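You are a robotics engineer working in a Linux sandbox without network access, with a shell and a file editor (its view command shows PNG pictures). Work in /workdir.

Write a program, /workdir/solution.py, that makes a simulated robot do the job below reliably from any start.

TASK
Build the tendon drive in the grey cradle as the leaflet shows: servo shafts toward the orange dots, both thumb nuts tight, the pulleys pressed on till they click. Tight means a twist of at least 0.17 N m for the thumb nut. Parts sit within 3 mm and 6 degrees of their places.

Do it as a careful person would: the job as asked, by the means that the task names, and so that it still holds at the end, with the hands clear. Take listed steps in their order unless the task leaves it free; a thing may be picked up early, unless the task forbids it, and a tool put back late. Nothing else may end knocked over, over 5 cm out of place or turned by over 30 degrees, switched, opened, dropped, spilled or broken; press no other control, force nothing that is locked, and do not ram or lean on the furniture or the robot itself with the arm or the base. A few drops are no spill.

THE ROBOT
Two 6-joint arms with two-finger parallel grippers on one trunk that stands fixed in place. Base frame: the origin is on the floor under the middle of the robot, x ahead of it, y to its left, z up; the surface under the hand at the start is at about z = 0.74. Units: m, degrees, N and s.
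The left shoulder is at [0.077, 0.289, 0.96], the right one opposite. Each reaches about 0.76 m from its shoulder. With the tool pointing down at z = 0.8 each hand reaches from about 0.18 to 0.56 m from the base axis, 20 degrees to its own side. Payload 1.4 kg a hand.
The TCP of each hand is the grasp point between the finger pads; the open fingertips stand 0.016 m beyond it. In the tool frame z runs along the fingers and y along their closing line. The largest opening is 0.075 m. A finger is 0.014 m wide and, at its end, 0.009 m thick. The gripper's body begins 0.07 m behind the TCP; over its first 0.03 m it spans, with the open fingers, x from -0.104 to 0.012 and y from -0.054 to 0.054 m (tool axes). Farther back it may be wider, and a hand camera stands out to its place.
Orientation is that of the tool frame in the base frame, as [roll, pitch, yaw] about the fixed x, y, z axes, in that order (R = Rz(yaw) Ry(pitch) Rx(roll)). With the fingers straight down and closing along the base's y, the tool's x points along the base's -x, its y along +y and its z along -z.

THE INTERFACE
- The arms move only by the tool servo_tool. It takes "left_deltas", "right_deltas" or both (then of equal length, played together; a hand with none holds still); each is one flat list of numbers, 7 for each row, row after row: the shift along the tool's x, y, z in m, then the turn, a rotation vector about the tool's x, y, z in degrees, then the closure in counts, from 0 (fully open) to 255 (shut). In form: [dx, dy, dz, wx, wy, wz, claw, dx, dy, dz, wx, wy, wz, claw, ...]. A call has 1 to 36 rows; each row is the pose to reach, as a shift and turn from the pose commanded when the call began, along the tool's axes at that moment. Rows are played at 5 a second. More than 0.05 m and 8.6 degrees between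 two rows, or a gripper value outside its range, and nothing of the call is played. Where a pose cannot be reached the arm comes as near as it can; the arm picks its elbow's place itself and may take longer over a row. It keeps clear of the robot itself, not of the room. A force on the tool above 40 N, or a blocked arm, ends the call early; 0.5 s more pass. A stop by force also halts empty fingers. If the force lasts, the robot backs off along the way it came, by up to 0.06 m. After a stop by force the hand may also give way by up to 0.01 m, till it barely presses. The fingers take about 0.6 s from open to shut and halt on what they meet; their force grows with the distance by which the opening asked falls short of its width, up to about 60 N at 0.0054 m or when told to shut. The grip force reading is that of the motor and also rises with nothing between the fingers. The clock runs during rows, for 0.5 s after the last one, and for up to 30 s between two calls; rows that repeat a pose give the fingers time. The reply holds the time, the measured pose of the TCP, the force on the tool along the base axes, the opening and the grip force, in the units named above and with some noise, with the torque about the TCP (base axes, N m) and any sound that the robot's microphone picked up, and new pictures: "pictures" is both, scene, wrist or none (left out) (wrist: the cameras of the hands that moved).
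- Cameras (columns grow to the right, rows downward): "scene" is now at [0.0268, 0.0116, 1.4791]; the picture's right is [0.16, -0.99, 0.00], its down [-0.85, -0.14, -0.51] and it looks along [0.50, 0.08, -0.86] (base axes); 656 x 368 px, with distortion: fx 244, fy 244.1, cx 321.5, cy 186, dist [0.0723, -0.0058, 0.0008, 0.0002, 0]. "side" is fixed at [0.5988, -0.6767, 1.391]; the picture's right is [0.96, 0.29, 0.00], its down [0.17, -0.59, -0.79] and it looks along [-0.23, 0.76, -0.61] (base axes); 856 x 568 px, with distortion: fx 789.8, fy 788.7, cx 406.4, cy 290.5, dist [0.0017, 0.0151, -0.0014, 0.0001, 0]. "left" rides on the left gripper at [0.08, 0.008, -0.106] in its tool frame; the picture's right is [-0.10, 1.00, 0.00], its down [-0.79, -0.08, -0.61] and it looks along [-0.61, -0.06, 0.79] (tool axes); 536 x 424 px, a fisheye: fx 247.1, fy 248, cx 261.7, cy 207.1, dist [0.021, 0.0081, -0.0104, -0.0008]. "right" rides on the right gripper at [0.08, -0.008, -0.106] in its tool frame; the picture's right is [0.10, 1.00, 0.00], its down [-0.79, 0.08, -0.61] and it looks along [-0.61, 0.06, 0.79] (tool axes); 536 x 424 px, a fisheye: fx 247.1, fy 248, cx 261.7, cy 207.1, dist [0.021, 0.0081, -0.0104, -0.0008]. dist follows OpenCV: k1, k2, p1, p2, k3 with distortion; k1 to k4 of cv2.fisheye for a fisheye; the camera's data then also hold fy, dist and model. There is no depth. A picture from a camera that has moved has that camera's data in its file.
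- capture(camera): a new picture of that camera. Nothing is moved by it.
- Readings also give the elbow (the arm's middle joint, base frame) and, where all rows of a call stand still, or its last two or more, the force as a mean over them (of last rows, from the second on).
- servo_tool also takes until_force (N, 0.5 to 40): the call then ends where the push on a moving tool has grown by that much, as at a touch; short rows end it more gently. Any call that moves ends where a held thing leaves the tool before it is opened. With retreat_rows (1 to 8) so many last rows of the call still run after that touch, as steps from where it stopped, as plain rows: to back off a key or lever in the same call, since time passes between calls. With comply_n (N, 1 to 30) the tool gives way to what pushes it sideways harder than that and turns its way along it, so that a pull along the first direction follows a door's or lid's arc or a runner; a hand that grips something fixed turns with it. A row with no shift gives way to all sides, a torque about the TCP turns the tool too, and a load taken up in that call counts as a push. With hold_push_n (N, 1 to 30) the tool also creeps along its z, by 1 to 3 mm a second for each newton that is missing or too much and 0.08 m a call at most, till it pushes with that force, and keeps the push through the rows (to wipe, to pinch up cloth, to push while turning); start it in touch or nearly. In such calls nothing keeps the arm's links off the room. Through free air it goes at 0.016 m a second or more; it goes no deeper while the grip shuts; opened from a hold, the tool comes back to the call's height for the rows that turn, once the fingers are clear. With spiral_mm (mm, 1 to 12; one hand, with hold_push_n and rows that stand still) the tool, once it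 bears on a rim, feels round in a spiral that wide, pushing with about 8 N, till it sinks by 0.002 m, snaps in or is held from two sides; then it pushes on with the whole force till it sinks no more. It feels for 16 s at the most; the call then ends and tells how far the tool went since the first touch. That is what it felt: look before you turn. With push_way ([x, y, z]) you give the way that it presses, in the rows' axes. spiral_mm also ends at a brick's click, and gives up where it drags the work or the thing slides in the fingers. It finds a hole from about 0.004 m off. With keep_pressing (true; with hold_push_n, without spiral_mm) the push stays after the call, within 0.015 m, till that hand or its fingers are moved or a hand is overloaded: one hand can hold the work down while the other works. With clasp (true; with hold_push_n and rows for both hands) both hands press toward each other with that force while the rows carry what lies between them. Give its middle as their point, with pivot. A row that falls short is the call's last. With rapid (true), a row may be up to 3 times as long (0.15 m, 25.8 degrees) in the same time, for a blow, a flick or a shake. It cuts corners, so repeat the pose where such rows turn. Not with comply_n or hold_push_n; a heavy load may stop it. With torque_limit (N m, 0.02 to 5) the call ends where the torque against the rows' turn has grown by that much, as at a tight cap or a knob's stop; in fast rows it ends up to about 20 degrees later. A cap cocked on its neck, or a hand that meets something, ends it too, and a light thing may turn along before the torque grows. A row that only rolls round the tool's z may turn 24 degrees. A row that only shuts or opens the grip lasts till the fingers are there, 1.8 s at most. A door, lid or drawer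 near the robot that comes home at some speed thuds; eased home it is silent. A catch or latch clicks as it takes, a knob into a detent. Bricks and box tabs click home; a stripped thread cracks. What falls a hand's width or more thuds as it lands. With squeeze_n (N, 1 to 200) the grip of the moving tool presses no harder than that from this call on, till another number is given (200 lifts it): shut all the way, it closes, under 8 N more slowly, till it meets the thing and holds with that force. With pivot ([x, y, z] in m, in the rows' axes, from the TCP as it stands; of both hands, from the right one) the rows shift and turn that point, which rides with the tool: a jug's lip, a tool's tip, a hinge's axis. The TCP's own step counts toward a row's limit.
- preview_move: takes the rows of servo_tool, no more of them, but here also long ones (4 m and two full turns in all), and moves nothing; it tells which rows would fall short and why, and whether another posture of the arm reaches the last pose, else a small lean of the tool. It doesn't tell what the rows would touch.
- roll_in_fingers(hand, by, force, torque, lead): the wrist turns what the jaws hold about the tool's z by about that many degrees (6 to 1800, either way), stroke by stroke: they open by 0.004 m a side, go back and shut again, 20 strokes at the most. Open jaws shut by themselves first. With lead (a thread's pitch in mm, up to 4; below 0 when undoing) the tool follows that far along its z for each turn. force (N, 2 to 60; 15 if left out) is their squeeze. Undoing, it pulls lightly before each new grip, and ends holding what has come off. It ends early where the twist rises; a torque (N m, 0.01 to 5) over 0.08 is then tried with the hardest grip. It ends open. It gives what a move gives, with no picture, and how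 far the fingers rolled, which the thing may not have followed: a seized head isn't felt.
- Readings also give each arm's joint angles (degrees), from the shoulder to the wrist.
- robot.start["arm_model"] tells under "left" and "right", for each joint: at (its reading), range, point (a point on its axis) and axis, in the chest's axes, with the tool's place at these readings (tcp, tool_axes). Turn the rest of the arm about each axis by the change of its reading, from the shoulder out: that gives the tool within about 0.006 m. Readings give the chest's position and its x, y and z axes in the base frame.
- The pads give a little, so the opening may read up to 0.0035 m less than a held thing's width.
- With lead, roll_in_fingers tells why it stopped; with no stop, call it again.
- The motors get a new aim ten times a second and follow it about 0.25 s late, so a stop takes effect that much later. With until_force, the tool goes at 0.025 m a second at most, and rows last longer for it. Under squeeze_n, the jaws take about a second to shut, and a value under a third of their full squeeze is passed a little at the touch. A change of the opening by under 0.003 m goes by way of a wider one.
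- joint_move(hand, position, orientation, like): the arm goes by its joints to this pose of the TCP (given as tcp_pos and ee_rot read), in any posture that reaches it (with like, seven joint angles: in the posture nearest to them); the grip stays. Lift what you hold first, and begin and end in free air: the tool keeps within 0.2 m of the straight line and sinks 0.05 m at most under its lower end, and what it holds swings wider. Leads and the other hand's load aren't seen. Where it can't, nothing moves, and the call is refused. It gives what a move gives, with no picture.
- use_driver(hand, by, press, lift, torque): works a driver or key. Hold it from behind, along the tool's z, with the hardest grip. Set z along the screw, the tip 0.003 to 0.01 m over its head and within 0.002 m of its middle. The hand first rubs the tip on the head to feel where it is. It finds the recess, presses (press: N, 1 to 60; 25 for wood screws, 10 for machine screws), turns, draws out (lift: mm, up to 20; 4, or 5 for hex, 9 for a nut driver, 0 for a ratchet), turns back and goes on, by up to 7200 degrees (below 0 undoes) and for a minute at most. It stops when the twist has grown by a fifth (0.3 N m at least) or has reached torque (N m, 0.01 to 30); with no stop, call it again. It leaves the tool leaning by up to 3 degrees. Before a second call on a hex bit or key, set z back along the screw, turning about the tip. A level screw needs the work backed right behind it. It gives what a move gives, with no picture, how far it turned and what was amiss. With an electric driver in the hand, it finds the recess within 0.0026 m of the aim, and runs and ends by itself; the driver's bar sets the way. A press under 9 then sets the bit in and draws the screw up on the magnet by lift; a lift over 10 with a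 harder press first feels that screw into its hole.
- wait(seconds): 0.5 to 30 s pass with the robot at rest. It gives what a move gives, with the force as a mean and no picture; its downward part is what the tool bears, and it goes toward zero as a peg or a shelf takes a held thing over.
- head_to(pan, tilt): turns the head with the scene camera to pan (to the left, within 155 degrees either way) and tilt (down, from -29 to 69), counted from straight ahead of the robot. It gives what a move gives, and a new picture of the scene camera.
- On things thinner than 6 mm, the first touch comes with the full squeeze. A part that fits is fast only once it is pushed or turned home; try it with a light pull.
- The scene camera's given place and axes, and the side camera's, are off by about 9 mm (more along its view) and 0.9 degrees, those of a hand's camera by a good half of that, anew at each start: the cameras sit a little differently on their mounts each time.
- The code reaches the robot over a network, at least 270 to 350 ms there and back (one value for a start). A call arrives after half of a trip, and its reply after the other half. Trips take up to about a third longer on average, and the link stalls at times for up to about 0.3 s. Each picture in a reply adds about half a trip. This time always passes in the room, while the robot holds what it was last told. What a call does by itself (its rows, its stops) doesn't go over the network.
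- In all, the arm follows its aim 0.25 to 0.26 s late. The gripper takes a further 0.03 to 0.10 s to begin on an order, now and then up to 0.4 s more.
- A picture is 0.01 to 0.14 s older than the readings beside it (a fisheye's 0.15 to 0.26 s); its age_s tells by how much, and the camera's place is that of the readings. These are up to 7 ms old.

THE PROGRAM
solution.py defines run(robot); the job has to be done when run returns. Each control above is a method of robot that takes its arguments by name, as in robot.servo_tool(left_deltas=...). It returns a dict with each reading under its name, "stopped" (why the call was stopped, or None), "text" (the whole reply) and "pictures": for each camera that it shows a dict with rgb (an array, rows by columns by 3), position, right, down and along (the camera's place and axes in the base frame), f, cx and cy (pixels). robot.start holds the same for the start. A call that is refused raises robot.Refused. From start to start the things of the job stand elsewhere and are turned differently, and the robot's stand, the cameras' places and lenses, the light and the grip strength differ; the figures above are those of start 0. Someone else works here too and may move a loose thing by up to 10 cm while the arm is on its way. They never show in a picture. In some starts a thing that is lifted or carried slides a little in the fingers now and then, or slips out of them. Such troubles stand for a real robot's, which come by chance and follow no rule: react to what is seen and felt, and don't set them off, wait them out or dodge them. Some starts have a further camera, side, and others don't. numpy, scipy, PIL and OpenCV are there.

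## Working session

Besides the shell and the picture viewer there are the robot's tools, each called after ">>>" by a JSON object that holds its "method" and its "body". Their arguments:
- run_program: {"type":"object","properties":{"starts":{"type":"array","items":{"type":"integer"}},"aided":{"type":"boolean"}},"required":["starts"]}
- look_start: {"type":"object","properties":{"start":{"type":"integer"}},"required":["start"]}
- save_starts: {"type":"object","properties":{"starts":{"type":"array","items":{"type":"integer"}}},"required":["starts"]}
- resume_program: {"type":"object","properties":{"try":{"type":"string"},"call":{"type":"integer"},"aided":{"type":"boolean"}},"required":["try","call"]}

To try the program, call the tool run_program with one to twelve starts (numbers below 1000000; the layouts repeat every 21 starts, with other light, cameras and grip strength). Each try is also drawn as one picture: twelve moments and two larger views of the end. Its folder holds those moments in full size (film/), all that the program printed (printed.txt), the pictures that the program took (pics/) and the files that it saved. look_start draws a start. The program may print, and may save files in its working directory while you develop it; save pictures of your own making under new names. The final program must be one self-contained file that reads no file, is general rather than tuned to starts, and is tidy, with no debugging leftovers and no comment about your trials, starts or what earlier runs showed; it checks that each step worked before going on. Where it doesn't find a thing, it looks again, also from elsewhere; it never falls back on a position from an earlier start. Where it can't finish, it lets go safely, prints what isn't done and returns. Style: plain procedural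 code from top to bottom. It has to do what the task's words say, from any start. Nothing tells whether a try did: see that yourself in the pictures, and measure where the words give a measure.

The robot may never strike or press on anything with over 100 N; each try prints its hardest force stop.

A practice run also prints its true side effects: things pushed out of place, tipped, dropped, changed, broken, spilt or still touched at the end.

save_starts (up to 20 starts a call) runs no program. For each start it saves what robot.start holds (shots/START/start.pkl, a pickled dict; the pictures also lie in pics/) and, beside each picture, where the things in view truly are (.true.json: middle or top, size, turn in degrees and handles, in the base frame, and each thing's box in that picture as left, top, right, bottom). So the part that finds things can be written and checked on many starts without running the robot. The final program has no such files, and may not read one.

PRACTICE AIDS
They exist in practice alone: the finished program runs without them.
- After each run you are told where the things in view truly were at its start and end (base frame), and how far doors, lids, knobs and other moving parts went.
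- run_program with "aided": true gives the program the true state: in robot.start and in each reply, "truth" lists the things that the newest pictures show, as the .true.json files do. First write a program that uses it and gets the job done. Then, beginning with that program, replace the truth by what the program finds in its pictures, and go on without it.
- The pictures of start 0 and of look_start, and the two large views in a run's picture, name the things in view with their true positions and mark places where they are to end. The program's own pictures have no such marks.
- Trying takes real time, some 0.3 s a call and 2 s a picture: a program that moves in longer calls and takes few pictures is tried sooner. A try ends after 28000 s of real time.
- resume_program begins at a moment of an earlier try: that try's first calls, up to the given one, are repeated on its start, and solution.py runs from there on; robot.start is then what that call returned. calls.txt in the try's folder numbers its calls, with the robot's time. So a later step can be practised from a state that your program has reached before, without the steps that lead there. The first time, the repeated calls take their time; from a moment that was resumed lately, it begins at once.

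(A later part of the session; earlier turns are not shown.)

```bash
cd /workdir; cat dev/src/5_arms.py; cat dev/src/6_survey.py
```

```text
# ---------------------------------------------------------------- moving an arm

FRICTION = np.array([0.12, 0.38, 0.25, 0.28, 0.13, 0.19])  # by how much each joint trails its command
STIFFNESS = np.radians([75, 75, 75, 11, 11, 11])  # N m for each degree
TRAVEL_HEIGHT = TABLE + 0.08


class Setback(Exception):
    """A step has not worked."""


def read_pose(reply, hand):
    return frame(reply[hand + "_tcp_pos"], Rotation.from_euler("xyz", reply[hand + "_ee_rot"], degrees=True).as_matrix())


def new_arm(robot, hand):
    read = read_pose(robot.start, hand)
    mount = inv(read) @ view_of(robot.start["pictures"][hand])["pose"]
    return {"robot": robot, "hand": hand, "reply": robot.start, "command": read, "opening": 0.075, "offsets": np.zeros(6),
            "trim": np.eye(4), "mount": mount, "load": None, "parked": False, "clicked": False, "failed": [], "free twist": 0.05}


def as_true(arm, read):
    return arm["trim"] @ pose_at(arm["hand"], joints_for(arm["hand"], read) + arm["offsets"])


def as_read(arm, true):
    return pose_at(arm["hand"], joints_for(arm["hand"], inv(arm["trim"]) @ true) - arm["offsets"])


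def tool_of(arm):
    return as_true(arm, read_pose(arm["reply"], arm["hand"]))


def aim_of(arm):
    return as_true(arm, arm["command"])


def gap_of(arm):
    return arm["reply"][arm["hand"] + "_finger_gap"]


def load_of(arm):
    """The held part where it is now."""
    return thing_at(arm["load"]["kind"], tool_of(arm) @ arm["load"]["pose"])


def play(arm, poses, **options):
    """Commands the true poses, one to a row. Tells whether a twist ended it; any other stop is a setback."""
    hand, arm["parked"], count = arm["hand"], False, 7 if options.get("rapid") else 20
    for first in range(0, len(poses), count):
        goals = [as_read(arm, pose) for pose in poses[first:first + count]]
        steps = [inv(arm["command"]) @ goal for goal in goals]
        rows = [float(value) for step in steps for value in (*step[:3, 3], *np.degrees(rotvec(step)), round(255 - 3400 * arm["opening"]))]
        reply = arm["robot"].servo_tool(**{hand + "_deltas": rows}, **options)
        arm.update(reply=reply, command=goals[-1])
        for noise in re.findall(r"\b(snap|pop)\b", reply["text"]):  # a pulley snaps onto its shaft, and pops if it springs off again
            arm["clicked"] = noise == "snap"
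            note("    HEARD", noise)  # dev
        if reply["stopped"] or "out of reach" in reply["text"]:
            arm["command"] = read_pose(reply, hand)
            distance, angle = apart(arm["command"], goals[-1])
            note("    SHORT", mm(distance), round(angle, 1), sound(arm)[1:])  # dev
            if "the torque grew" in reply["text"] or "left the tool" in reply["text"] and not arm["load"]:
                return True
            if reply["stopped"] and "blocked" not in reply["text"] or distance > 0.02 or angle > 5:
                raise Setback(f"the {hand} arm did not get there: {reply['stopped'] or 'out of reach'}")
        if arm["load"] and gap_of(arm) < 0.01:
            raise Setback(f"the {arm['load']['kind']} has slipped out of the fingers")
    return False


def path(poses, step=0.035):
    """Rows that lead through the poses from the first on, none longer than step."""
    rows = []
    for begin, end in zip(poses, poses[1:]):
        distance, angle = apart(begin, end)
        count = int(max(distance / step, angle / 7)) + 1
        rows += [between(begin, end, (k + 1) / count) for k in range(count)]
    return rows


def go(arm, goal, step=0.035):
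    play(arm, path([aim_of(arm), goal], step) + [goal])


def hover_over(arm, pose):
    """The pose from which the tool comes down to a given one; a little nearer the shoulder, where that eases the elbow."""
    way = (shoulder_of(arm["hand"]) - pose[:3, 3]) * [1, 1, 0]
    poses = np.array([frame(HOVER * UP + share * way) @ pose for share in np.linspace(0, 0.03, 7)])
    return poses[np.argmin(strain_at(arm, poses) + 0.15 * np.arange(7))]


def rise(arm, height, to_hover=False):
    """Lifts the tool straight up by a height, or as far as the joints allow; then, if told, on to hover."""
    poses = np.array([raised(tool_of(arm), step) for step in np.linspace(0, height, 9)])
    ends = [poses[np.cumprod(np.isfinite(strain_at(arm, poses[1:]))).sum()]] + [hover_over(arm, poses[0])] * to_hover
    play(arm, path([aim_of(arm), *ends], 0.015) + ends[-1:])


def open_to(arm, opening):
    arm["opening"] = opening
    play(arm, [aim_of(arm)] * 2)


def grip(arm, force):
    arm["opening"] = 0.0
    play(arm, [tool_of(arm)] * 2, squeeze_n=force)


def steer(arm, goal, step=0.02):
    """Goes straight to a pose, commanding each joint as far beyond it as it will trail."""
    now, wanted, aim = (joints_for(arm["hand"], pose) for pose in (tool_of(arm), goal, aim_of(arm)))
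    way = np.sign(wanted - now) * (np.abs(wanted - now) > 0.04)
    go(arm, pose_at(arm["hand"], wanted + np.where(way, way * np.clip(way * (aim - now), FRICTION, 5 * FRICTION), aim - now)), step)


def settle(arm, goal, tolerance=0.001):
    """Steers to a pose in free air till the readings agree with it. Where they stay far off, it begins afresh."""
    for count, way_there in enumerate([steer] * 4 + [go, steer, steer, go]):
        way_there(arm, goal)
        distance, angle = apart(tool_of(arm), goal)
        if distance < tolerance and angle < 0.6 or count > 2 and distance < 0.003:
            break
    note("    settled", count + 1, mm(tool_of(arm)[:3, 3] - goal[:3, 3]), round(angle, 2))  # dev


def bearing(arm, pose, force):
    """The command with which the soft arm, held up at a pose, presses straight down with a force."""
    joints = joints_for(arm["hand"], pose)
    levers = np.array([(pose_at(arm["hand"], joints + step) - pose)[2] @ [*PADS, 1] for step in 0.01 * np.eye(6)]) / np.radians(0.01)
    return pose_at(arm["hand"], joints - force * levers / STIFFNESS)


def lowest_at(arm, pose):
    """The height of the lowest point of the gripper and of what it holds; over the robot's stand, points count as lower."""
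    points = gripper_at(pose, 0.075)
    if arm["load"]:
        bounds = BOUNDS[arm["load"]["kind"]]
        points = np.vstack([points, carry(pose @ arm["load"]["pose"], list(itertools.product(*zip(bounds["lo"], bounds["hi"]))))])
    return (points[:, 2] - (points[:, 0] < STAND_FRONT) * (STAND_TOP - TRAVEL_HEIGHT)).min()


def travel(arm, goal):
    """Goes to a pose by the joints, with the shoulder raised as far as it takes to pass over all things."""
    begin, end = joints_for(arm["hand"], aim_of(arm)), joints_for(arm["hand"], goal)
    distance, angle = apart(aim_of(arm), goal)
    poses = []
    for joints in np.linspace(begin, end, int(max(distance / 0.03, np.abs(end - begin).max() / 6)) + 2) if distance > 0.02 or angle > 12 else ():
        while lowest_at(arm, pose_at(arm["hand"], joints)) < TRAVEL_HEIGHT:
            joints = joints - [0, 0.3, 0, 0, 0, 0]
        poses.append(pose_at(arm["hand"], joints))
    play(arm, path([aim_of(arm), *poses, goal], 0.045) + [goal])


def park(arm):
    """Takes the arm out of the head camera's way."""
    if not arm["parked"]:
        pose = frame([0.27, 0.3 * SIDE[arm["hand"]], 1.14], tool_turn(0, 38))
        arm["trim"] = np.eye(4)
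        travel(arm, as_true(arm, pose))
        turn = Rotation.from_matrix(pose[:3, :3]).as_euler("xyz", degrees=True)
        arm["reply"] = arm["robot"].joint_move(hand=arm["hand"], position=pose[:3, 3].tolist(), orientation=turn.tolist(),
                                               like=list(arm["reply"][arm["hand"] + "_joint angles"]))
        arm["command"], arm["parked"] = pose, True


def look(arm):
    """A picture from the hand's camera, placed where that truly is."""
    play(arm, [aim_of(arm)], pictures="wrist")
    view = dict(view_of(arm["reply"]["pictures"][arm["hand"]]), pose=tool_of(arm) @ arm["mount"], gap=gap_of(arm))
    hide_fingers(view, arm["mount"], view["gap"])
    return view


def look_at_work(job, arm):
    """A picture of the cradle, by which the arm's readings are trimmed."""
    view, cradle = look(arm), job["built"][0]
    others = job["built"] + job["loose"] + ([load_of(arm)] if arm["load"] else [])
    about = frame([*tool_of(arm)[:2, 3], TABLE + 0.03])
    seen = fit([view], cradle, others, about, (2, 2, 2, 0.5, 0.5, 0.5), WIDE_RADII)
    change = inv(about) @ cradle["pose"] @ inv(seen["pose"]) @ about  # dev
    note("    work", round(seen["share"], 2), mm(change[:3, 3]), np.round(np.degrees(rotvec(change)), 1))  # dev
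    if seen["share"] > 0.4:
        arm["trim"] = cradle["pose"] @ inv(seen["pose"]) @ arm["trim"]
    return dict(view, pose=tool_of(arm) @ arm["mount"])


def make_way(job, arm=None):
    """Parks all arms but the given one."""
    for other in without(job["arms"], arm):
        park(other)


def viewpoints(job, arm, point, distance):
    """Tool poses from which the camera sees a point, from the rightmost heading to the leftmost, each as steep as can be."""
    outward, poses = np.degrees(np.arctan2(*(point - shoulder_of(arm["hand"]))[1::-1])), []
    relief = reliefs_of(job["ground"], [])[-1]
    for heading in outward + np.arange(-60, 61, 10):
        choices = [frame(point - distance * turn[:, 2], turn) for turn in (tool_turn(heading, tilt) for tilt in range(5, 56, 5))]
        choices = np.array([raised(pose, max(0, TRAVEL_HEIGHT + 0.01 - lowest_at(arm, pose))) for pose in choices])
        points = gripper_at(choices, 0.075)
        free = (points[..., 2] - TABLE > pixels_at(relief, cells_of(points))).all(-1)
        poses += list(choices[free & (strain_at(arm, choices) < 2.5)][:1])
    return poses


def look_at(job, point, arm, like):
    """A picture of a point from nearby; if it can be, by the given arm and with the tool turned like a given pose."""
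    for distance, arm in itertools.product((0.1, 0.17, 0.26), [arm] + without(job["arms"], arm)):
        poses = viewpoints(job, arm, point, distance)
        if poses:
            make_way(job, arm)
            arm["opening"] = 0.06
            travel(arm, min(poses, key=lambda pose: apart(pose, like)[1]))
            return look(arm)
    return None


# ---------------------------------------------------------------- getting one's bearings

OFFSET_SPREAD = np.array([1.0, 1.5, 1.5, 2.0, 1.5, 3.5])
GAZES = ((0, 56), (20, 50), (-20, 62), (0, 42))  # the head's pan and tilt
SURE, DOUBTFUL = 0.55, 0.4  # the share of its edges that a thing must show to be taken for real: anywhere, and where it is expected


def head_view(job, pan, tilt):
    """A picture from the head with both arms out of its way; once the cradle's place is known, the camera's is set by it."""
    make_way(job)
    view = view_of(job["robot"].head_to(pan=pan, tilt=tilt)["pictures"]["scene"])
    if job["built"]:
        cradle = job["built"][0]
        view["pose"] = cradle["pose"] @ inv(job["first guess"]) @ view["pose"]
        seen = locate(view, cradle, job["built"], 0.03, 3)
        view["pose"] = cradle["pose"] @ inv(seen["pose"]) @ view["pose"]
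    return view


def ground_in(view, known):
    """The heights of what bounds the bare table: pale boards and walls are tall, other things low, the floor nothing."""
    paint = pixels_at(view["paint"], project(view, GRID))
    rough = cv2.morphologyEx(((paint != WOOD) & ~covered(view, known, GRID)).astype(np.uint8), cv2.MORPH_CLOSE, np.ones((5, 5), np.uint8))
    rough = cv2.morphologyEx(rough, cv2.MORPH_OPEN, np.ones((21, 21), np.uint8)) > 0
    floor = np.cumsum(~rough, 0) == 0
    pale = rough & (cv2.blur((rough & np.isin(paint, (WHITE, GREY))).astype(np.float32), (21, 21)) > 0.25)
    tall = np.minimum(3.5 * STEP * np.cumsum(pale, 0), 0.4) * pale
    return cv2.dilate(np.maximum(tall, np.where(floor, 1e-5, 0.04) * rough).astype(np.float32), np.ones((3, 5), np.uint8))


def solve_offsets(job, sights):
    """The joints' offsets and the cradle's place that agree best with how the hand cameras saw the cradle."""
    def cradle_at(guess):
        return frame([*guess[:2], TABLE], yawed(guess[2]))

    def misses(guess):
        rows = [guess[3:] / np.tile(OFFSET_SPREAD, 2), (guess[:3] - first) / [0.02, 0.02, 2]]
        for number, joints, seen in sights:
            arm = job["arms"][number]
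            miss = inv(cradle_at(guess)) @ pose_at(arm["hand"], joints + guess[3:].reshape(2, 6)[number]) @ arm["mount"] @ seen
            rows += [miss[:3, 3] / 0.0008, np.degrees(rotvec(miss)) / 0.25]
        return np.concatenate(rows)

    first = np.array([*job["first guess"][:2, 3], yaw_of(job["first guess"])])
    best = least_squares(misses, [*first, *np.zeros(12)], x_scale=[0.01, 0.01] + [1] * 13, loss="soft_l1", f_scale=2)
    job["built"][0]["pose"] = cradle_at(best.x)
    for arm, offsets in zip(job["arms"], best.x[3:].reshape(2, 6)):
        arm["offsets"] = offsets
    note("  solved", mm(best.x[:2]), np.round(best.x[2:], 1), "worst", np.round(np.abs(best.fun[15:]).max(), 1))  # dev


def calibrate(job):
    """Finds the cradle, and lets each hand look at it from three sides."""
    job["built"] = []
    for gaze in GAZES:
        found = find(head_view(job, *gaze), "cradle", [], 1)
        if found and found[0]["share"] > 0.45:
            break
    else:
        raise Setback("the cradle was not found")
    job["built"], job["first guess"], sights = found, found[0]["pose"], []
    for number, arm in enumerate(job["arms"]):
        given, views = arm["mount"], []
        for share in (0.5, 0.0, 1.0, 0.25, 0.75):
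            poses = viewpoints(job, arm, job["built"][0]["pose"][:3, 3] + 0.02 * UP, 0.11)
            if not poses or sum(sight[0] == number for sight in sights) == 3:
                break
            travel(arm, poses[round(share * (len(poses) - 1))])
            views.append(look(arm))
            arm["mount"] = find_mount(given, views)
            view = dict(views[-1], pose=tool_of(arm) @ arm["mount"])
            seen = locate(view, job["built"][0], [], 0.07, 12, (20, 20, 20, 5, 5, 8))
            seen = fit([view], seen, [], seen["pose"], (20, 20, 20, 5, 5, 8))
            note(arm["hand"], "cradle", round(seen["share"], 2), mm(seen["pose"][:3, 3] - job["built"][0]["pose"][:3, 3]))  # dev
            show("cradle", view, [seen])  # dev
            if seen["share"] > SURE:
                sights.append((number, joints_for(arm["hand"], read_pose(arm["reply"], arm["hand"])), inv(view["pose"]) @ seen["pose"]))
                solve_offsets(job, sights)
        park(arm)
    job["arms"] = [arm for number, arm in enumerate(job["arms"]) if sum(sight[0] == number for sight in sights) > 1]
    if not job["arms"]:
        raise Setback("the hand cameras did not find the cradle")


def missing(job, kind):
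    """The places for this kind of part that are still empty, by their numbers."""
    taken = [thing["place"] for thing in job["built"] if thing["kind"] == kind]
    return {number: place for number, place in enumerate(PLACES[kind]) if number not in taken}


def loose_of(job, kind):
    return [thing for thing in job["loose"] if thing["kind"] == kind]


def bare_table(job, kind):
    """Where a part may lie: on the table around the cradle and within reach, but not where a hand has looked for it in vain."""
    bare = ((job["ground"] == 0) | (kind == "plate")) & (np.linalg.norm(GRID - job["built"][0]["pose"][:3, 3], axis=-1) < 0.48)
    bare &= np.any([np.linalg.norm(GRID - shoulder_of(hand), axis=-1) < 0.77 for hand in SIDE], axis=0)
    for point in job["in vain"][kind]:
        bare &= np.linalg.norm((GRID - point)[..., :2], axis=-1) > 0.015
    return bare


def survey(job, gaze):
    """Finds the loose parts in a picture from the head, and gives that. What a hand has measured stays if the head agrees."""
    view, loose = head_view(job, *gaze), [thing for thing in loose_of(job, "rest") if thing.get("bare")]
    for kind in ("plate", "servo", "pulley", "nut"):
        for thing in find(view, kind, job["built"] + loose, len(missing(job, kind)), bare_table(job, kind)) if missing(job, kind) else ():
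            same = [old for old in loose_of(job, kind) if old.get("measured") and np.linalg.norm((middle_of(old) - middle_of(thing))[:2]) < 0.016]
            if same or thing["share"] > SURE:
                loose.append((same + [thing])[0])
        if kind == "plate" and not any(thing["kind"] == "rest" for thing in loose):
            loose += [thing_at("rest", raised(thing["pose"], -REST_HEIGHT)) for thing in loose]
        if kind == "plate" and gaze == GAZES[0]:
            job["ground"] = ground_in(view, job["built"] + loose)
    job["loose"] = loose
    note("survey", [(thing["kind"][:2], *mm(middle_of(thing)[:2], 0), round(thing.get("share", 0), 2)) for thing in loose])  # dev
    show("survey", view, job["built"] + loose)  # dev
    return view


def sweep(job, kind, point):
    """Looks for a part around a point with a hand's camera."""
    arm = min(job["arms"], key=lambda arm: np.linalg.norm(shoulder_of(arm["hand"]) - point))
    view = look_at(job, point, arm, frame(turn=tool_turn(0, 0)))
    others, near = job["built"] + job["loose"], np.linalg.norm(GRID - point, axis=-1) < 0.15
    for pose in likely_places(view, kind, others, 2, bare_table(job, kind) & near) if view else ():
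        found = identify(view, thing_at(kind, pose), others, job["drops"].get(kind))
        note("  sweep", mm(point[:2], 0), round(found["share"], 2), mm(middle_of(found)[:2], 0), found["fall"])  # dev
        show("sweep", view, [found], others)  # dev
        if found["share"] > SURE:
            job["loose"].append(dict(found, measured=True))
            return


def stray_in(views, kind, known, relief, point):
    """The point in space, near a given one, where pictures show most of a kind's paint that the known things don't account for."""
    (paints, half, *_), near = LOOKS[kind], np.linalg.norm((GRID - point)[..., :2], axis=-1) < 0.15
    heights, amounts = np.arange(0.005, 0.065, 0.006), []
    for height in heights:
        points, strange = GRID[near] + height * UP, np.zeros(near.shape, np.float32)
        for view in views:
            spots, eye = project(view, points), view["pose"][:3, 3]
            paint, expected = pixels_at(view["paint"], spots), cast(known, eye, points - eye)[1] // 2
            strange[near] += np.isin(paint, paints) & (paint != expected) & (pixels_at(view["clear"], spots) > 0)
        amounts.append(cv2.GaussianBlur(strange ** 2 * (pixels_at(relief, cells_of(GRID)) < height), (0, 0), max(half) / STEP / 2))
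    level, *cell = np.unravel_index(np.argmax(amounts), np.shape(amounts))
    return GRID[tuple(cell)] + heights[level] * UP


def soundness(thing, relief):
    """The share of a thing's edges that were met, less the share of it that would lie inside other things."""
    points = points_of(thing)
    return thing["share"] - (points[:, 2] - TABLE + 0.004 < pixels_at(relief, cells_of(points))).mean()


def find_perched(views, kind, others, relief, point):
    """Fits a part that lies anyhow, on or against other things, to pictures from several sides."""
    tips = [(pitch, roll, 0) for pitch in (-15, 0, 15) for roll in (-35, 0, 35)] if kind == "plate" else [
        yawed(way) @ [0, tip, 0] for tip in range(0, 181, 30)
        for way in np.linspace(0, 360, 1 + int(11 * np.sin(np.radians(tip))) * (kind == "servo"), endpoint=False)]
    point, tries = stray_in(views, kind, others, relief, point), []
    for tip in tips:
        thing = thing_at(kind, frame(turn=rot(np.radians(tip))))
        thing["pose"] = frame(point - middle_of(thing)) @ thing["pose"]
        thing["pose"] = search(views[0], thing, others, *((0.04, range(0, 360, 8)) if kind == "plate" else (0.015, range(0, 360, 20))), 3.0)
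        tries.append(fit(views, thing, others, frame(middle_of(thing)), ANYHOW, (12, 8, 5, 3)))
    tries = sorted(tries, key=lambda thing: soundness(thing, relief))[-6:]
    found = max((fit(views, thing, others, frame(middle_of(thing)), ANYHOW, WIDE_RADII) for thing in tries), key=lambda thing: soundness(thing, relief))
    return levelled(dict(found, fall=max([UPRIGHT] + FALLS[kind], key=lambda fall: lying(kind, fall)[2, :3] @ found["pose"][2, :3])))


def rummage(job, kind, point):
    """Looks from three sides for a part that has not come to lie flat near a point. Gives it in a list, if it is there."""
    poses, arm = max(((viewpoints(job, arm, point, 0.12), arm) for arm in job["arms"]), key=lambda choice: len(choice[0]))
    if len(poses) < 3:
        return []
    make_way(job, arm)
    arm["opening"], others, views = 0.06, job["built"] + job["loose"], []
    for pose in poses[len(poses) // 2], poses[0], poses[-1]:
        travel(arm, pose)
        views.append(look_at_work(job, arm))
    found = find_perched(views, kind, others, relief_of(job["ground"], others), point)
    note("  rummage", round(found["share"], 2), mm(middle_of(found), 0), found["fall"], round(np.degrees(np.arccos(found["pose"][2, 2]))), found.get("perched"), truth_miss(arm, found))  # dev
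    show("rummage", views[-1], [found], others)  # dev
    return [found] if found["share"] > 0.45 else []


def seek(job, kind):
    """The loose parts of a kind. While some are not accounted for, the head looks from other angles, and then
    the hands look where one was dropped, where the head saw something like one, and all round the cradle."""
    for gaze in GAZES:
        view = survey(job, gaze)
        if len(loose_of(job, kind)) == len(missing(job, kind)):
            return loose_of(job, kind)
    if kind in job["drops"]:
        job["loose"] += rummage(job, kind, np.array([*job["drops"][kind][:2, 3], TABLE + 0.02]))
    points = [np.array([*job["drops"][kind][:2, 3], TABLE])] if kind in job["drops"] else []
    points += [pose[:3, 3] for pose in likely_places(view, kind, job["built"] + job["loose"], 2, bare_table(job, kind))]
    points += [carry(job["built"][0]["pose"], [x, y, 0]) for x in (0.08, -0.08, 0.22) for y in (0, 0.2, -0.2)]
    for point in points:
        if len(loose_of(job, kind)) < len(missing(job, kind)):
            sweep(job, kind, point)
    if not loose_of(job, kind):
        job["in vain"][kind] = []
        raise Setback(f"no {kind} was found")
    return loose_of(job, kind)
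```

```bash
cd /workdir; for s in 104 164 167 170 188 87 90 95; do echo "== $s"; grep -nE "HEARD|thumb|pull|SETBACK|before|after|step" runs/037_start$s/notes.txt | grep -v "survey\|MOVE" | cut -c1-170 | head -60; done | head -230
```

```text
== 104
261:523 1038s CHECKPOINT pulley
281:552 1096s     HEARD snap
283:553 1098s     pull 8 [-0.3  0.1 -2.4] [0.4, -0.2, 7.7] True
284:554 1100s     pull 2 [ 0.2  0.9 -1. ] [-0.1, -0.2, 1.0] True
285:555 1101s     pull 0 [ 0.3  0.8 -0.6] [0.9, -1.0, -0.8] True
286:556 1102s     pull -2 [0.7 0.5 0. ] [2.3, -1.1, -2.6] True
287:557 1104s     pull -4 [0.9 1.3 0.4] [1.2, 0.2, -5.3] True
288:558 1105s     pull -6 [0.9 0.9 0.8] [1.3, -0.6, -5.3] True
289:559 1107s     HEARD pop
290:559 1107s     pull -9 [11.6 -1.5 22.6] [0.3, 0.3, -0.7] False
301:575 1133s     HEARD snap
305:579 1138s CHECKPOINT pulley
332:617 1215s     HEARD snap
334:618 1217s     HEARD pop
335:618 1217s     pull 8 [-1.1 -1.  -1.8] [0.5, 0.4, 8.3] False
338:623 1224s     before ('ERR [0. 0. 0.] true [10. 38. 49.] tilt 0', [0.796])
340:626 1230s     HEARD snap
341:626 1230s     thumb [-3.  -0.2 -1.6] [-1.4, 0.8, 13.4] True
342:629 1235s     after True ('ERR [0. 0. 0.] true [10. 38. 49.] tilt 0', [0.796])
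343:629 1235s CHECKPOINT pulley
363:656 1292s     HEARD snap
365:657 1294s     pull 8 [-0.5 -1.  -2.6] [1.6, -0.7, 7.4] True
366:658 1296s     pull 2 [-0.5 -1.2 -1.2] [1.2, -1.4, 1.3] True
367:659 1297s     pull 0 [-0.1 -0.3 -0.9] [1.7, -1.1, -0.5] True
368:660 1299s     pull -2 [ 0.1 -1.   0.2] [9.4, -6.7, -1.1] True
369:661 1300s     pull -4 [-0.1  0.1  0.2] [-0.9, -0.3, -4.1] True
370:662 1302s     HEARD pop
371:662 1302s     pull -6 [0.  0.1 4.2] [-3.8, 1.5, -3.2] False
382:677 1326s     HEARD snap
== 164
126:189 441s SETBACK the right arm did not get there: stopped in row 5 (right hand): the held thing left the tool; the commanded pose is now the measured one
227:509 1035s CHECKPOINT pulley
247:537 1093s     HEARD snap
249:538 1095s     pull 8 [-1.2 -0.9 -2.4] [-1.7, 0.1, 7.2] True
250:539 1097s     pull 2 [-0.6 -0.9 -1.3] [-2.3, 0.6, 1.5] True
251:540 1098s     pull 0 [-0.4 -0.6 -0.4] [5.3, -5.2, -2.1] True
252:541 1100s     pull -2 [-0.2 -0.8 -0.3] [-0.2, -1.7, -2.5] True
253:542 1101s     pull -4 [-0.3 -0.8 -0.1] [-4.1, 2.5, -2.0] True
254:543 1102s     pull -6 [-0.3 -0.1  0.4] [-1.5, 1.1, -6.7] True
255:544 1104s     HEARD pop
256:544 1104s     pull -9 [10.6 -3.2 21.2] [-0.4, 0.1, 0.2] False
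267:561 1130s     HEARD snap
271:565 1136s CHECKPOINT pulley
297:598 1207s     HEARD snap
300:601 1216s     pull 8 [-1.3 -0.3 -1.4] [-3.3, -2.5, 8.1] True
301:602 1218s     pull 2 [-0.6 -0.  -0.2] [-2.2, -1.3, 0.5] True
302:603 1220s     pull 0 [-0.4  0.1  0.2] [-2.7, -3.0, -1.3] True
303:604 1221s     pull -2 [0.6 0.2 1.6] [8.3, 7.8, -1.6] True
304:605 1223s     pull -4 [0.5 0.1 1.3] [-0.4, 0.5, -3.1] True
305:606 1224s     HEARD pop
306:606 1224s     pull -6 [ 6.   5.6 15.6] [1.9, 0.6, -1.2] False
312:618 1241s     before ('ERR [ 0.  0. -1.] true [ 10. -38.  50.] tilt 0', [0.797])
314:624 1252s     HEARD snap
315:624 1252s     thumb [-1.1 -2.6 -1.6] [5.8, 5.1, 13.7] True
316:627 1258s     after True ('ERR [0. 0. 0.] true [ 10. -38.  49.] tilt 0', [0.796])
317:627 1258s CHECKPOINT pulley
344:665 1336s     HEARD snap
346:667 1342s     pull 8 [-1.5  0.  -2.3] [0.3, -0.6, 6.4] True
347:668 1344s     pull 2 [-1.1  1.  -0.6] [-4.0, -3.7, 3.9] True
348:669 1346s     pull 0 [-0.4  0.3 -0.1] [-1.2, -2.3, 0.1] True
349:670 1348s     pull -2 [-0.2  0.7  0.5] [-1.4, -1.0, -1.6] True
350:671 1349s     pull -4 [0.  0.9 1.3] [-0.2, -0.6, -3.9] True
351:672 1351s     HEARD pop
352:672 1351s     pull -6 [13.6 15.1 32.9] [-7.9, -8.1, -1.7] False
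358:684 1368s     before ('ERR [-0. -0. -1.] true [10. 38. 50.] tilt 0', [0.797])
360:687 1372s     HEARD snap
361:687 1372s     step 2 [-0.8 -0.8  1.1] [-3.1, -3.2, 3.2] True
362:691 1378s     after True ('ERR [-0. -0.  0.] true [10. 38. 49.] tilt 0', [0.796])
== 167
62:91 229s SETBACK the left arm did not get there: stopped in row 8 (left hand): the held thing left the tool; the commanded pose is now the measured one
113:164 409s SETBACK the left arm did not get there: stopped in row 6 (left hand): the held thing left the tool; the commanded pose is now the measured one
140:207 521s SETBACK the left arm did not get there: stopped in row 5 (left hand): the held thing left the tool; the commanded pose is now the measured one
248:459 1054s SETBACK the nut is not where it was
339:663 1401s CHECKPOINT pulley
359:690 1458s     HEARD snap
361:691 1460s     pull 8 [-1.3 -0.6 -1.2] [-0.3, 0.4, 8.2] True
362:692 1462s     pull 2 [-0.6  0.3  0. ] [0.8, -1.6, 1.6] True
363:693 1464s     pull 0 [-0.7 -0.1  0.4] [-1.5, 0.8, -0.2] True
364:694 1465s     pull -2 [-0.6 -0.2  0.8] [-0.4, 0.8, -1.6] True
365:695 1467s     pull -4 [-0.1  0.7  1.4] [-2.2, 0.6, -4.9] True
366:696 1468s     pull -6 [0.  0.5 1.8] [-1.3, 1.8, -5.2] True
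367:697 1470s     HEARD pop
368:697 1470s     pull -9 [12.3 -3.1 23.4] [0.6, -0.6, -0.4] False
374:709 1487s     before ('ERR [ 0.  0. -1.] true [-10.   0.  50.] tilt 0', [0.797])
376:712 1493s     HEARD snap
377:712 1493s     thumb [-3.7 -1.1 -1.6] [1.8, -0.7, 14.6] True
378:715 1498s     after True ('ERR [0. 0. 0.] true [-10.   0.  49.] tilt 0', [0.796])
379:715 1498s CHECKPOINT pulley
399:743 1557s     HEARD snap
401:744 1559s     pull 8 [-1.  -1.1  0.1] [0.6, -0.7, 8.7] True
402:745 1561s     pull 2 [-0.4  0.5  1.1] [-3.5, 1.0, 2.7] True
403:746 1563s     pull 0 [-0.3  0.3  1.7] [0.2, 0.3, 0.9] True
404:747 1564s     pull -2 [-0.1 -0.3  2.1] [2.0, -0.9, -1.6] True
405:748 1566s     pull -4 [0.2 0.2 2.6] [0.1, 0.2, -3.3] True
406:749 1567s     pull -6 [0.1 0.6 2.7] [-2.7, 1.5, -4.2] True
407:750 1569s     HEARD pop
408:750 1569s     pull -9 [11.8 -1.6 22.3] [2.3, -1.7, -1.7] False
426:774 1610s     HEARD snap
430:778 1616s CHECKPOINT pulley
450:805 1675s     HEARD snap
452:806 1678s     pull 8 [-0.6 -1.4 -2.8] [-0.1, 0.5, 7.5] True
453:807 1680s     pull 2 [ 0.2 -0.8 -1.3] [1.3, -1.1, 2.5] True
454:808 1681s     pull 0 [-0.1 -0.6 -0.9] [0.4, -0.9, -0.2] True
455:809 1683s     pull -2 [-0.4 -0.2 -0.5] [-3.2, 2.5, -2.3] True
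456:810 1684s     pull -4 [ 0.3 -1.3  0.5] [9.3, -7.4, -4.2] True
457:811 1686s     pull -6 [-0.2 -0.1  0.3] [-1.3, 1.3, -6.1] True
458:812 1687s     HEARD pop
459:812 1687s     pull -9 [10.2 -3.7 26.8] [2.3, -1.0, -0.7] False
470:829 1714s     HEARD snap
== 170
214:483 1012s CHECKPOINT pulley
234:513 1076s     HEARD snap
236:514 1078s     pull 8 [-0.7  0.9 -2.3] [-1.1, 0.4, 7.8] True
237:515 1080s     pull 2 [ 0.5  0.  -1.4] [0.1, 0.8, 2.7] True
238:516 1082s     pull 0 [ 0.6  0.5 -0.9] [1.6, 1.0, 0.0] True
239:517 1083s     pull -2 [0.7 1.2 0.1] [8.4, 7.1, -1.4] True
240:518 1085s     pull -4 [0.7 0.6 0.1] [3.9, 2.9, -3.7] True
241:519 1086s     pull -6 [0.7 0.4 0.2] [0.4, -0.3, -6.2] True
242:520 1088s     HEARD pop
243:520 1088s     pull -9 [12.7  5.3 27.1] [8.2, 6.5, -1.2] False
254:535 1113s     HEARD snap
258:539 1118s CHECKPOINT pulley
285:575 1196s     HEARD snap
287:576 1198s     pull 8 [-1.2  0.8 -2.1] [-5.3, 4.6, 6.9] True
288:577 1200s     pull 2 [-0.4  0.9 -0.1] [1.6, -2.1, 1.0] True
289:578 1201s     pull 0 [0.4 2.  0.3] [-5.4, 1.7, -0.3] True
290:579 1203s     pull -2 [0.2 2.3 0.4] [-9.4, 7.4, -2.4] True
291:580 1204s     pull -4 [0.2 1.3 1.5] [-1.0, 1.2, -4.0] True
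292:581 1206s     HEARD pop
293:581 1206s     pull -6 [1.  1.  7.2] [0.5, -0.2, -2.7] False
299:591 1220s     before ('ERR [ 0. -1. -1.] true [10. 39. 50.] tilt 0', [0.797])
301:597 1230s     HEARD snap
302:597 1230s     thumb [-1.8 -1.  -2.3] [2.4, -0.5, 14.1] True
303:600 1236s     after True ('ERR [0. 0. 0.] true [10. 38. 49.] tilt 0', [0.796])
304:600 1236s CHECKPOINT pulley
324:630 1299s     HEARD snap
326:631 1302s     pull 8 [-0.3  0.2 -1.8] [-1.4, -1.5, 7.7] True
327:632 1304s     pull 2 [ 0.7 -0.  -0.9] [0.1, -0.6, 1.5] True
328:633 1305s     pull 0 [ 1.1 -0.1 -0.6] [1.8, 0.4, 1.0] True
329:634 1307s     pull -2 [ 0.6  0.6 -0. ] [2.3, 0.9, -1.6] True
330:635 1308s     pull -4 [1.2 0.3 0.7] [2.9, 1.9, -3.2] True
331:636 1310s     HEARD pop
332:636 1310s     pull -6 [ 6.   4.9 12.3] [2.3, 2.2, -0.5] False
343:653 1337s     HEARD snap
== 188
164:239 512s SETBACK the right arm did not get there: stopped in row 5 (right hand): the held thing left the tool; the commanded pose is now the measured one
259:561 1144s CHECKPOINT pulley
279:589 1202s     HEARD snap
281:590 1204s     pull 8 [-0.7 -0.7 -1.6] [0.9, -0.7, 8.1] True
282:591 1206s     pull 2 [-0.  -0.3 -0.1] [1.8, 0.0, 0.6] True
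283:592 1207s     pull 0 [ 0.1 -0.3 -0. ] [1.9, -0.4, 0.9] True
284:593 1209s     pull -2 [ 0.4 -0.1  0.9] [1.2, -0.1, -2.2] True
285:594 1210s     pull -4 [0.9 0.9 1. ] [1.0, -0.6, -3.8] True
286:595 1212s     pull -6 [0.7 0.4 1.3] [2.1, -1.2, -4.9] True
287:596 1213s     HEARD pop
288:596 1213s     pull -9 [12.6 -3.8 21.9] [4.1, -3.2, 0.3] False
299:613 1240s     HEARD snap
303:617 1246s CHECKPOINT pulley
323:644 1304s     HEARD snap
325:645 1306s     pull 8 [-0.7 -0.8 -2.1] [-1.8, 0.8, 7.6] True
326:646 1308s     pull 2 [ 0.   0.4 -1. ] [-0.1, 0.3, 1.4] True
327:647 1310s     pull 0 [ 0.1  0.6 -0.7] [-1.0, 0.8, 0.2] True
328:648 1311s     pull -2 [0.6 0.4 0.1] [1.6, 0.2, -0.5] True
329:649 1312s     pull -4 [ 0.6 -0.3  0.7] [0.3, -0.4, -6.0] True
330:650 1314s     HEARD pop
331:650 1314s     pull -6 [ 4.3 -1.   9.6] [1.8, -0.1, -1.9] False
337:664 1334s     before ('ERR [ 0. -1. -1.] true [10. 39. 50.] tilt 0', [0.797])
339:671 1346s     HEARD snap
340:671 1346s     thumb [-2.3 -1.3 -1.2] [-0.6, -0.4, 13.6] True
341:674 1351s     after True ('ERR [ 0. -1.  0.] true [10. 39. 49.] tilt 0', [0.796])
342:674 1351s CHECKPOINT pulley
362:699 1406s     HEARD snap
364:700 1408s     pull 8 [-0.9 -0.9 -1.7] [2.1, -1.6, 7.4] True
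365:701 1410s     pull 2 [-0.1 -0.3 -0.4] [1.6, -1.9, 2.3] True
366:702 1411s     pull 0 [0.2 0.4 0.5] [7.4, -5.7, -1.3] True
367:703 1413s     pull -2 [-0.3  0.3  0.6] [-3.0, 1.8, -2.2] True
368:704 1414s     pull -4 [1.1 0.7 1.4] [7.9, -5.9, -3.9] True
369:705 1416s     HEARD pop
370:705 1416s     pull -6 [ 2.6 -0.3 11.2] [1.4, -0.3, -1.8] False
376:718 1434s     before ('ERR [ 0. -1. -1.] true [ 10. -37.  50.] tilt 0', [0.797])
378:725 1445s     HEARD snap
379:725 1445s     step 2 [-0.4  0.2  1.2] [-3.6, 2.3, 2.4] True
380:729 1450s     after True ('ERR [ 0. -1.  0.] true [ 10. -37.  49.] tilt 0', [0.796])
== 87
242:555 1145s CHECKPOINT pulley
261:582 1207s     HEARD snap
264:584 1214s     pull 8 [-1.  -1.4 -2.5] [0.7, 1.5, 7.3] True
265:585 1216s     pull 2 [-1.3  0.4 -1.8] [-6.2, -6.2, 3.0] True
266:586 1217s     pull 0 [ 0.1 -0.9 -1.4] [-1.6, -1.4, -1.5] True
267:587 1219s     pull -2 [ 0.3 -0.6 -0.9] [-0.4, 0.2, -2.6] True
268:588 1220s     pull -4 [ 1.  -0.1  0.4] [11.2, 8.7, -3.5] True
269:589 1222s     HEARD pop
270:589 1222s     pull -6 [ 3.5  0.4 10.5] [-2.3, -2.1, -2.8] False
276:601 1238s     before ('ERR [ 0.  0. -1.] true [-10.   0.  50.] tilt 0', [0.797])
277:605 1244s     HEARD snap
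279:607 1249s     thumb [-5.1 -3.8 -1.6] [-2.4, -1.5, 15.0] True
280:610 1255s     after True ('ERR [0. 0. 0.] true [-10.   0.  49.] tilt 0', [0.796])
281:610 1255s CHECKPOINT pulley
301:642 1322s     HEARD snap
303:644 1327s     pull 8 [-2.3 -1.2 -2.2] [-3.9, 2.9, 7.3] True
304:645 1330s     pull 2 [-0.8 -1.3 -0.6] [0.7, -0.1, 1.6] True
305:646 1331s     pull 0 [-1.1 -2.1  0.3] [9.9, -5.8, -0.6] True
306:647 1333s     pull -2 [-0.1 -1.4  0.5] [1.7, -0.1, -1.1] True
307:648 1334s     pull -4 [-0.1 -1.6  1. ] [0.9, 0.0, -5.0] True
308:649 1336s     HEARD pop
309:649 1336s     pull -6 [ 0.9 -1.3  2.5] [-1.7, 1.8, -3.9] False
312:654 1344s     before ('ERR [-0.  0. -1.] true [ 10. -38.  50.] tilt 0', [0.797])
314:658 1350s     HEARD snap
315:658 1350s     step 2 [-2.1 -0.8  1.3] [-1.4, 1.2, 2.3] True
316:662 1355s     after True ('ERR [-0.  0.  0.] true [ 10. -38.  49.] tilt 0', [0.796])
317:662 1355s CHECKPOINT pulley
332:692 1446s CHECKPOINT pulley
352:723 1505s     HEARD snap
354:724 1508s     pull 8 [-0.2  1.6 -2.9] [0.4, -0.8, 8.4] True
355:725 1510s     pull 2 [-0.3  0.7 -2. ] [-1.3, 1.0, 1.3] True
356:726 1511s     pull 0 [ 0.2  1.1 -1.5] [-1.6, 0.5, -0.8] True
357:727 1513s     pull -2 [ 0.4  0.5 -1.1] [-3.1, 1.0, -2.4] True
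358:728 1514s     pull -4 [ 0.9  0.8 -0.9] [-2.9, 1.2, -3.7] True
359:729 1516s     pull -6 [0.9 0.6 0. ] [-0.5, 0.4, -5.7] True
360:730 1517s     HEARD pop
361:730 1517s     pull -9 [ 13.7 -10.1  35.3] [-10.0, 5.3, -1.3] False
378:753 1556s     HEARD snap
== 90
206:470 898s CHECKPOINT pulley
213:478 923s SETBACK the pulley is not where it was
214:484 936s CHECKPOINT pulley
234:510 994s     HEARD snap
236:511 996s     pull 8 [-0.7  0.1 -2.9] [-0.7, 1.1, 5.9] True
237:512 998s     pull 2 [-0.6 -0.4 -2.1] [0.4, -0.3, 0.3] True
```

```bash
cd /workdir; cat dev/x14.py 2>/dev/null || ls dev; cat dev/devtail.py
```

```text
real_insert, real_press_home = insert, press_home


def state_of(arm, goal):
    look(arm)
    return truth_miss(arm, thing_at("pulley", goal)), [t["centre"][2] for t in arm["reply"].get("truth", []) if "pulley" in t["name"] and abs(t["centre"][1] - goal[1, 3]) < 0.015 and t["centre"][2] > 0.78]


def insert(job, arm, goal):
    real_insert(job, arm, goal)
    if arm["load"]["kind"] == "pulley":
        pose = holding_at(arm, goal)
        for force in (8, 2, 0, -2, -4, -6, -9, -12, -15):
            if not arm["clicked"]:
                break
            go(arm, bearing(arm, pose, force), 0.006)
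            note("    pull", force, mm((tool_of(arm) - pose)[:3, 3]), arm["reply"][arm["hand"] + "_wrist_force"], arm["clicked"])
        if miss_of(arm, goal)[2] > 0.004:
            note("    OFF", state_of(arm, goal))
            settle(arm, raised(pose, 0.0105))
            steer(arm, raised(pose, 0.0025), 0.003)
            note("    back", mm(miss_of(arm, goal)), state_of(arm, goal))
            if miss_of(arm, goal)[2] > 0.004:
                real_insert(job, arm, goal)


def press_home(arm, move):
    pose = move["goal"] @ move["grasp"]
    pose = frame(carry(move["goal"], BOUNDS["pulley"]["hi"] * UP) - carry(pose, FINGERTIPS)) @ pose
    note("    before", state_of(arm, move["goal"]))
    if DEV.setdefault("thumbs", 0) % 2:
        open_to(arm, 0.003)
        settle(arm, raised(pose, 0.006))
        for force in (2, 4, 6, 8, 10, 12, 14, 17, 20):
            go(arm, bearing(arm, pose, force), 0.005)
            note("    step", force, mm((tool_of(arm) - pose)[:3, 3]), arm["reply"][arm["hand"] + "_wrist_force"], arm["clicked"])
            if arm["clicked"]:
                break
        show("thumb", look(arm), [], [])
        go(arm, raised(pose, 0.006), 0.008)
        rise(arm, 0.025)
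    DEV["thumbs"] += 1
    if not arm["clicked"]:
        real_press_home(arm, move)
    note("    after", arm["clicked"], state_of(arm, move["goal"]))


# ================================================================ development only
import pickle, time, traceback
DEV = {"calls": 0, "shown": 0, "time": 0.0, "log": [], "notes": open("notes.txt", "w")}
np.set_printoptions(suppress=True, linewidth=200, legacy="1.25")


def mm(value, digits=1):
    return np.round(np.asarray(value) * 1e3, digits)


def note(*words):
    print("%d %.0fs" % (DEV["calls"], DEV["time"]), *words, file=DEV["notes"], flush=True)


def sound(arm):
    return [line for line in arm["reply"]["text"].split("\n") if not any(line.startswith(key) for key in ("time_s", "left_", "right_", "chest", "head"))]


CP = {0:(.436,0),1:(.486,.05),2:(.436,0),3:(.486,0),4:(.486,.05),5:(.436,0),6:(.385,.15),7:(.436,0),8:(.536,0),9:(.486,.05),10:(.436,.15),11:(.486,.15),12:(.486,0),13:(.385,.05),14:(.486,0),15:(.436,.05),16:(.486,0),17:(.436,.10),18:(.385,.10),19:(.385,.05),20:(.436,.10)}
TRUE_NAMES = {"servo": ("servo", 0.025), "plate": ("clamp plate", 0.0025), "nut": ("thumb nut", 0.0065), "pulley": ("tendon pulley", 0.007)}


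def truth_miss(arm, thing):
    truth, job = arm["reply"].get("truth"), DEV.get("job")
    if not truth or not job:
        return ""
    cradle = job["built"][0]["pose"]
    if "CP" not in DEV:
        DEV["CP"] = min(CP.values(), key=lambda p: np.linalg.norm(cradle[:2, 3] - p))
    name, height = TRUE_NAMES[thing["kind"]]
    mine = carry(frame([*DEV["CP"], 0.74]) @ inv(cradle) @ thing["pose"], [0, 0, height])
    near = [t for t in truth if t["name"] == name]
    if not near:
        return "no truth"
    t = min(near, key=lambda t: np.linalg.norm(mine - t["centre"]))
    return "ERR %s true %s tilt %s" % (mm(mine - t["centre"]), mm(np.subtract(t["centre"], [*DEV["CP"], 0.74 + height]), 1), t["tilt"])


def true_yaw(arm, axis, new=True):
    if "truth" not in arm["robot"].start:
        return 0
    if new:
        look(arm)
    return ([round(t["yaw"]) for t in arm["reply"].get("truth", []) if t["name"] == "thumb nut" and abs(t["centre"][1] - axis[1]) < 0.03 and t["centre"][2] > 0.78] + [None])[0]


def tell(move):
    g = move["thing"]["pose"] @ move["approach"]
    more = "/%.0f/r%.0f/s%.0f" % (carry(move["grasp"], PADS)[1] * 1e3, np.degrees(np.arcsin(g[2, 1])), apart(move["grasp"], move["approach"])[1]) if move["thing"]["kind"] == "plate" else "e" * bool(move["width"] > 0.05)
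    note("MOVE", move["thing"]["kind"] + (str(move["thing"]["fall"]).replace(" ", "") if any(move["thing"]["fall"]) else ""), mm(move["thing"]["pose"][:2, 3], 0), round(yaw_of(move["thing"]["pose"])), move["arm"]["hand"], "tilt", "%.0f%s" % (np.degrees(np.arcsin(-g[2, 0])), more),
         "width", mm(move["width"]), "->", move["place"], mm(move["goal"][:2, 3], 0), round(yaw_of(move["goal"])), "cost", round(move["cost"], 1))


def show(tag, view, things, others=()):
    scale = 2
    image = cv2.resize((255 * (np.clip(view["rgb"] * 0.85, 0, 255) / 255) ** 0.7).astype(np.uint8), None, fx=scale, fy=scale, interpolation=cv2.INTER_CUBIC)
    for thing in things:
        own, _, _, weight = edges_of(view, thing, list(things) + list(others), 3.0)
        for (u, v), w in zip((project(view, carry(thing["pose"], own)) + 0.5) * scale - 0.5, weight):
            cv2.circle(image, (int(u * 16), int(v * 16)), 10, (0, 255, 0) if w > 0.9 else (0, 160, 255), -1, cv2.LINE_AA, 4)
    name = "v%03d_%s" % (DEV["calls"], tag)
    cv2.imwrite(name + ".jpg", image[..., ::-1], [cv2.IMWRITE_JPEG_QUALITY, 88])
    slim = {key: value for key, value in view.items() if key in ("pose", "lens", "gap")}
    DEV["log"].append({"show": name, "view": slim, "picture": DEV["picture"], "things": pickle.loads(pickle.dumps(list(things))), "others": pickle.loads(pickle.dumps(list(others))),
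                       "arms": {arm["hand"]: pickle.loads(pickle.dumps({key: arm[key] for key in ("mount", "offsets", "trim", "load")})) for arm in DEV.get("arms", ())}})


def checkpoint(job, move, tag):
    note("CHECKPOINT", tag)
    DEV["job"] = job
    robot = job["robot"]
    for holder in (job, *job["arms"]):
        holder["robot"] = None
    for arm in job["arms"]:
        arm["reply"] = dict(arm["reply"], pictures={})
    pickle.dump((job, move), open("state%03d.pkl" % DEV["calls"], "wb"))
    for holder in (job, *job["arms"]):
        holder["robot"] = robot


def restore(robot, name):
    job, move = pickle.loads(name) if isinstance(name, bytes) else pickle.load(open(name, "rb"))
    for holder in (job, *job["arms"]):
        holder["robot"] = robot
    DEV["arms"], DEV["job"] = job["arms"], job
    return job, move


class Logged:
    def __init__(self, robot):
        self.robot, self.start, self.Refused = robot, robot.start, robot.Refused

    def __getattr__(self, name):
        def call(**words):
            reply = getattr(self.robot, name)(**words)
            DEV["calls"] += 1
            DEV["time"] = reply.get("time_s", DEV["time"])
            for camera, picture in reply.get("pictures", {}).items():
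                DEV["picture"] = dict(picture, rgb=cv2.imencode(".png", picture["rgb"])[1])
            DEV["log"].append({"call": DEV["calls"], "name": name, "words": words, "reply": dict(reply, pictures={})})
            return reply
        return call


real_run, real_new_arm = run, new_arm


def new_arm(robot, hand):
    arm = real_new_arm(robot, hand)
    DEV.setdefault("arms", []).append(arm)
    return arm


def run(robot):
    began = time.time()
    try:
        real_run(Logged(robot))
    except Exception:
        note(traceback.format_exc())
        print(traceback.format_exc().splitlines()[-1][:150])
    finally:
        pickle.dump(DEV["log"], open("log.pkl", "wb"))
        print("calls", DEV["calls"], "sim", DEV["time"], "real", round(time.time() - began), "cpu", round(time.process_time()))
```

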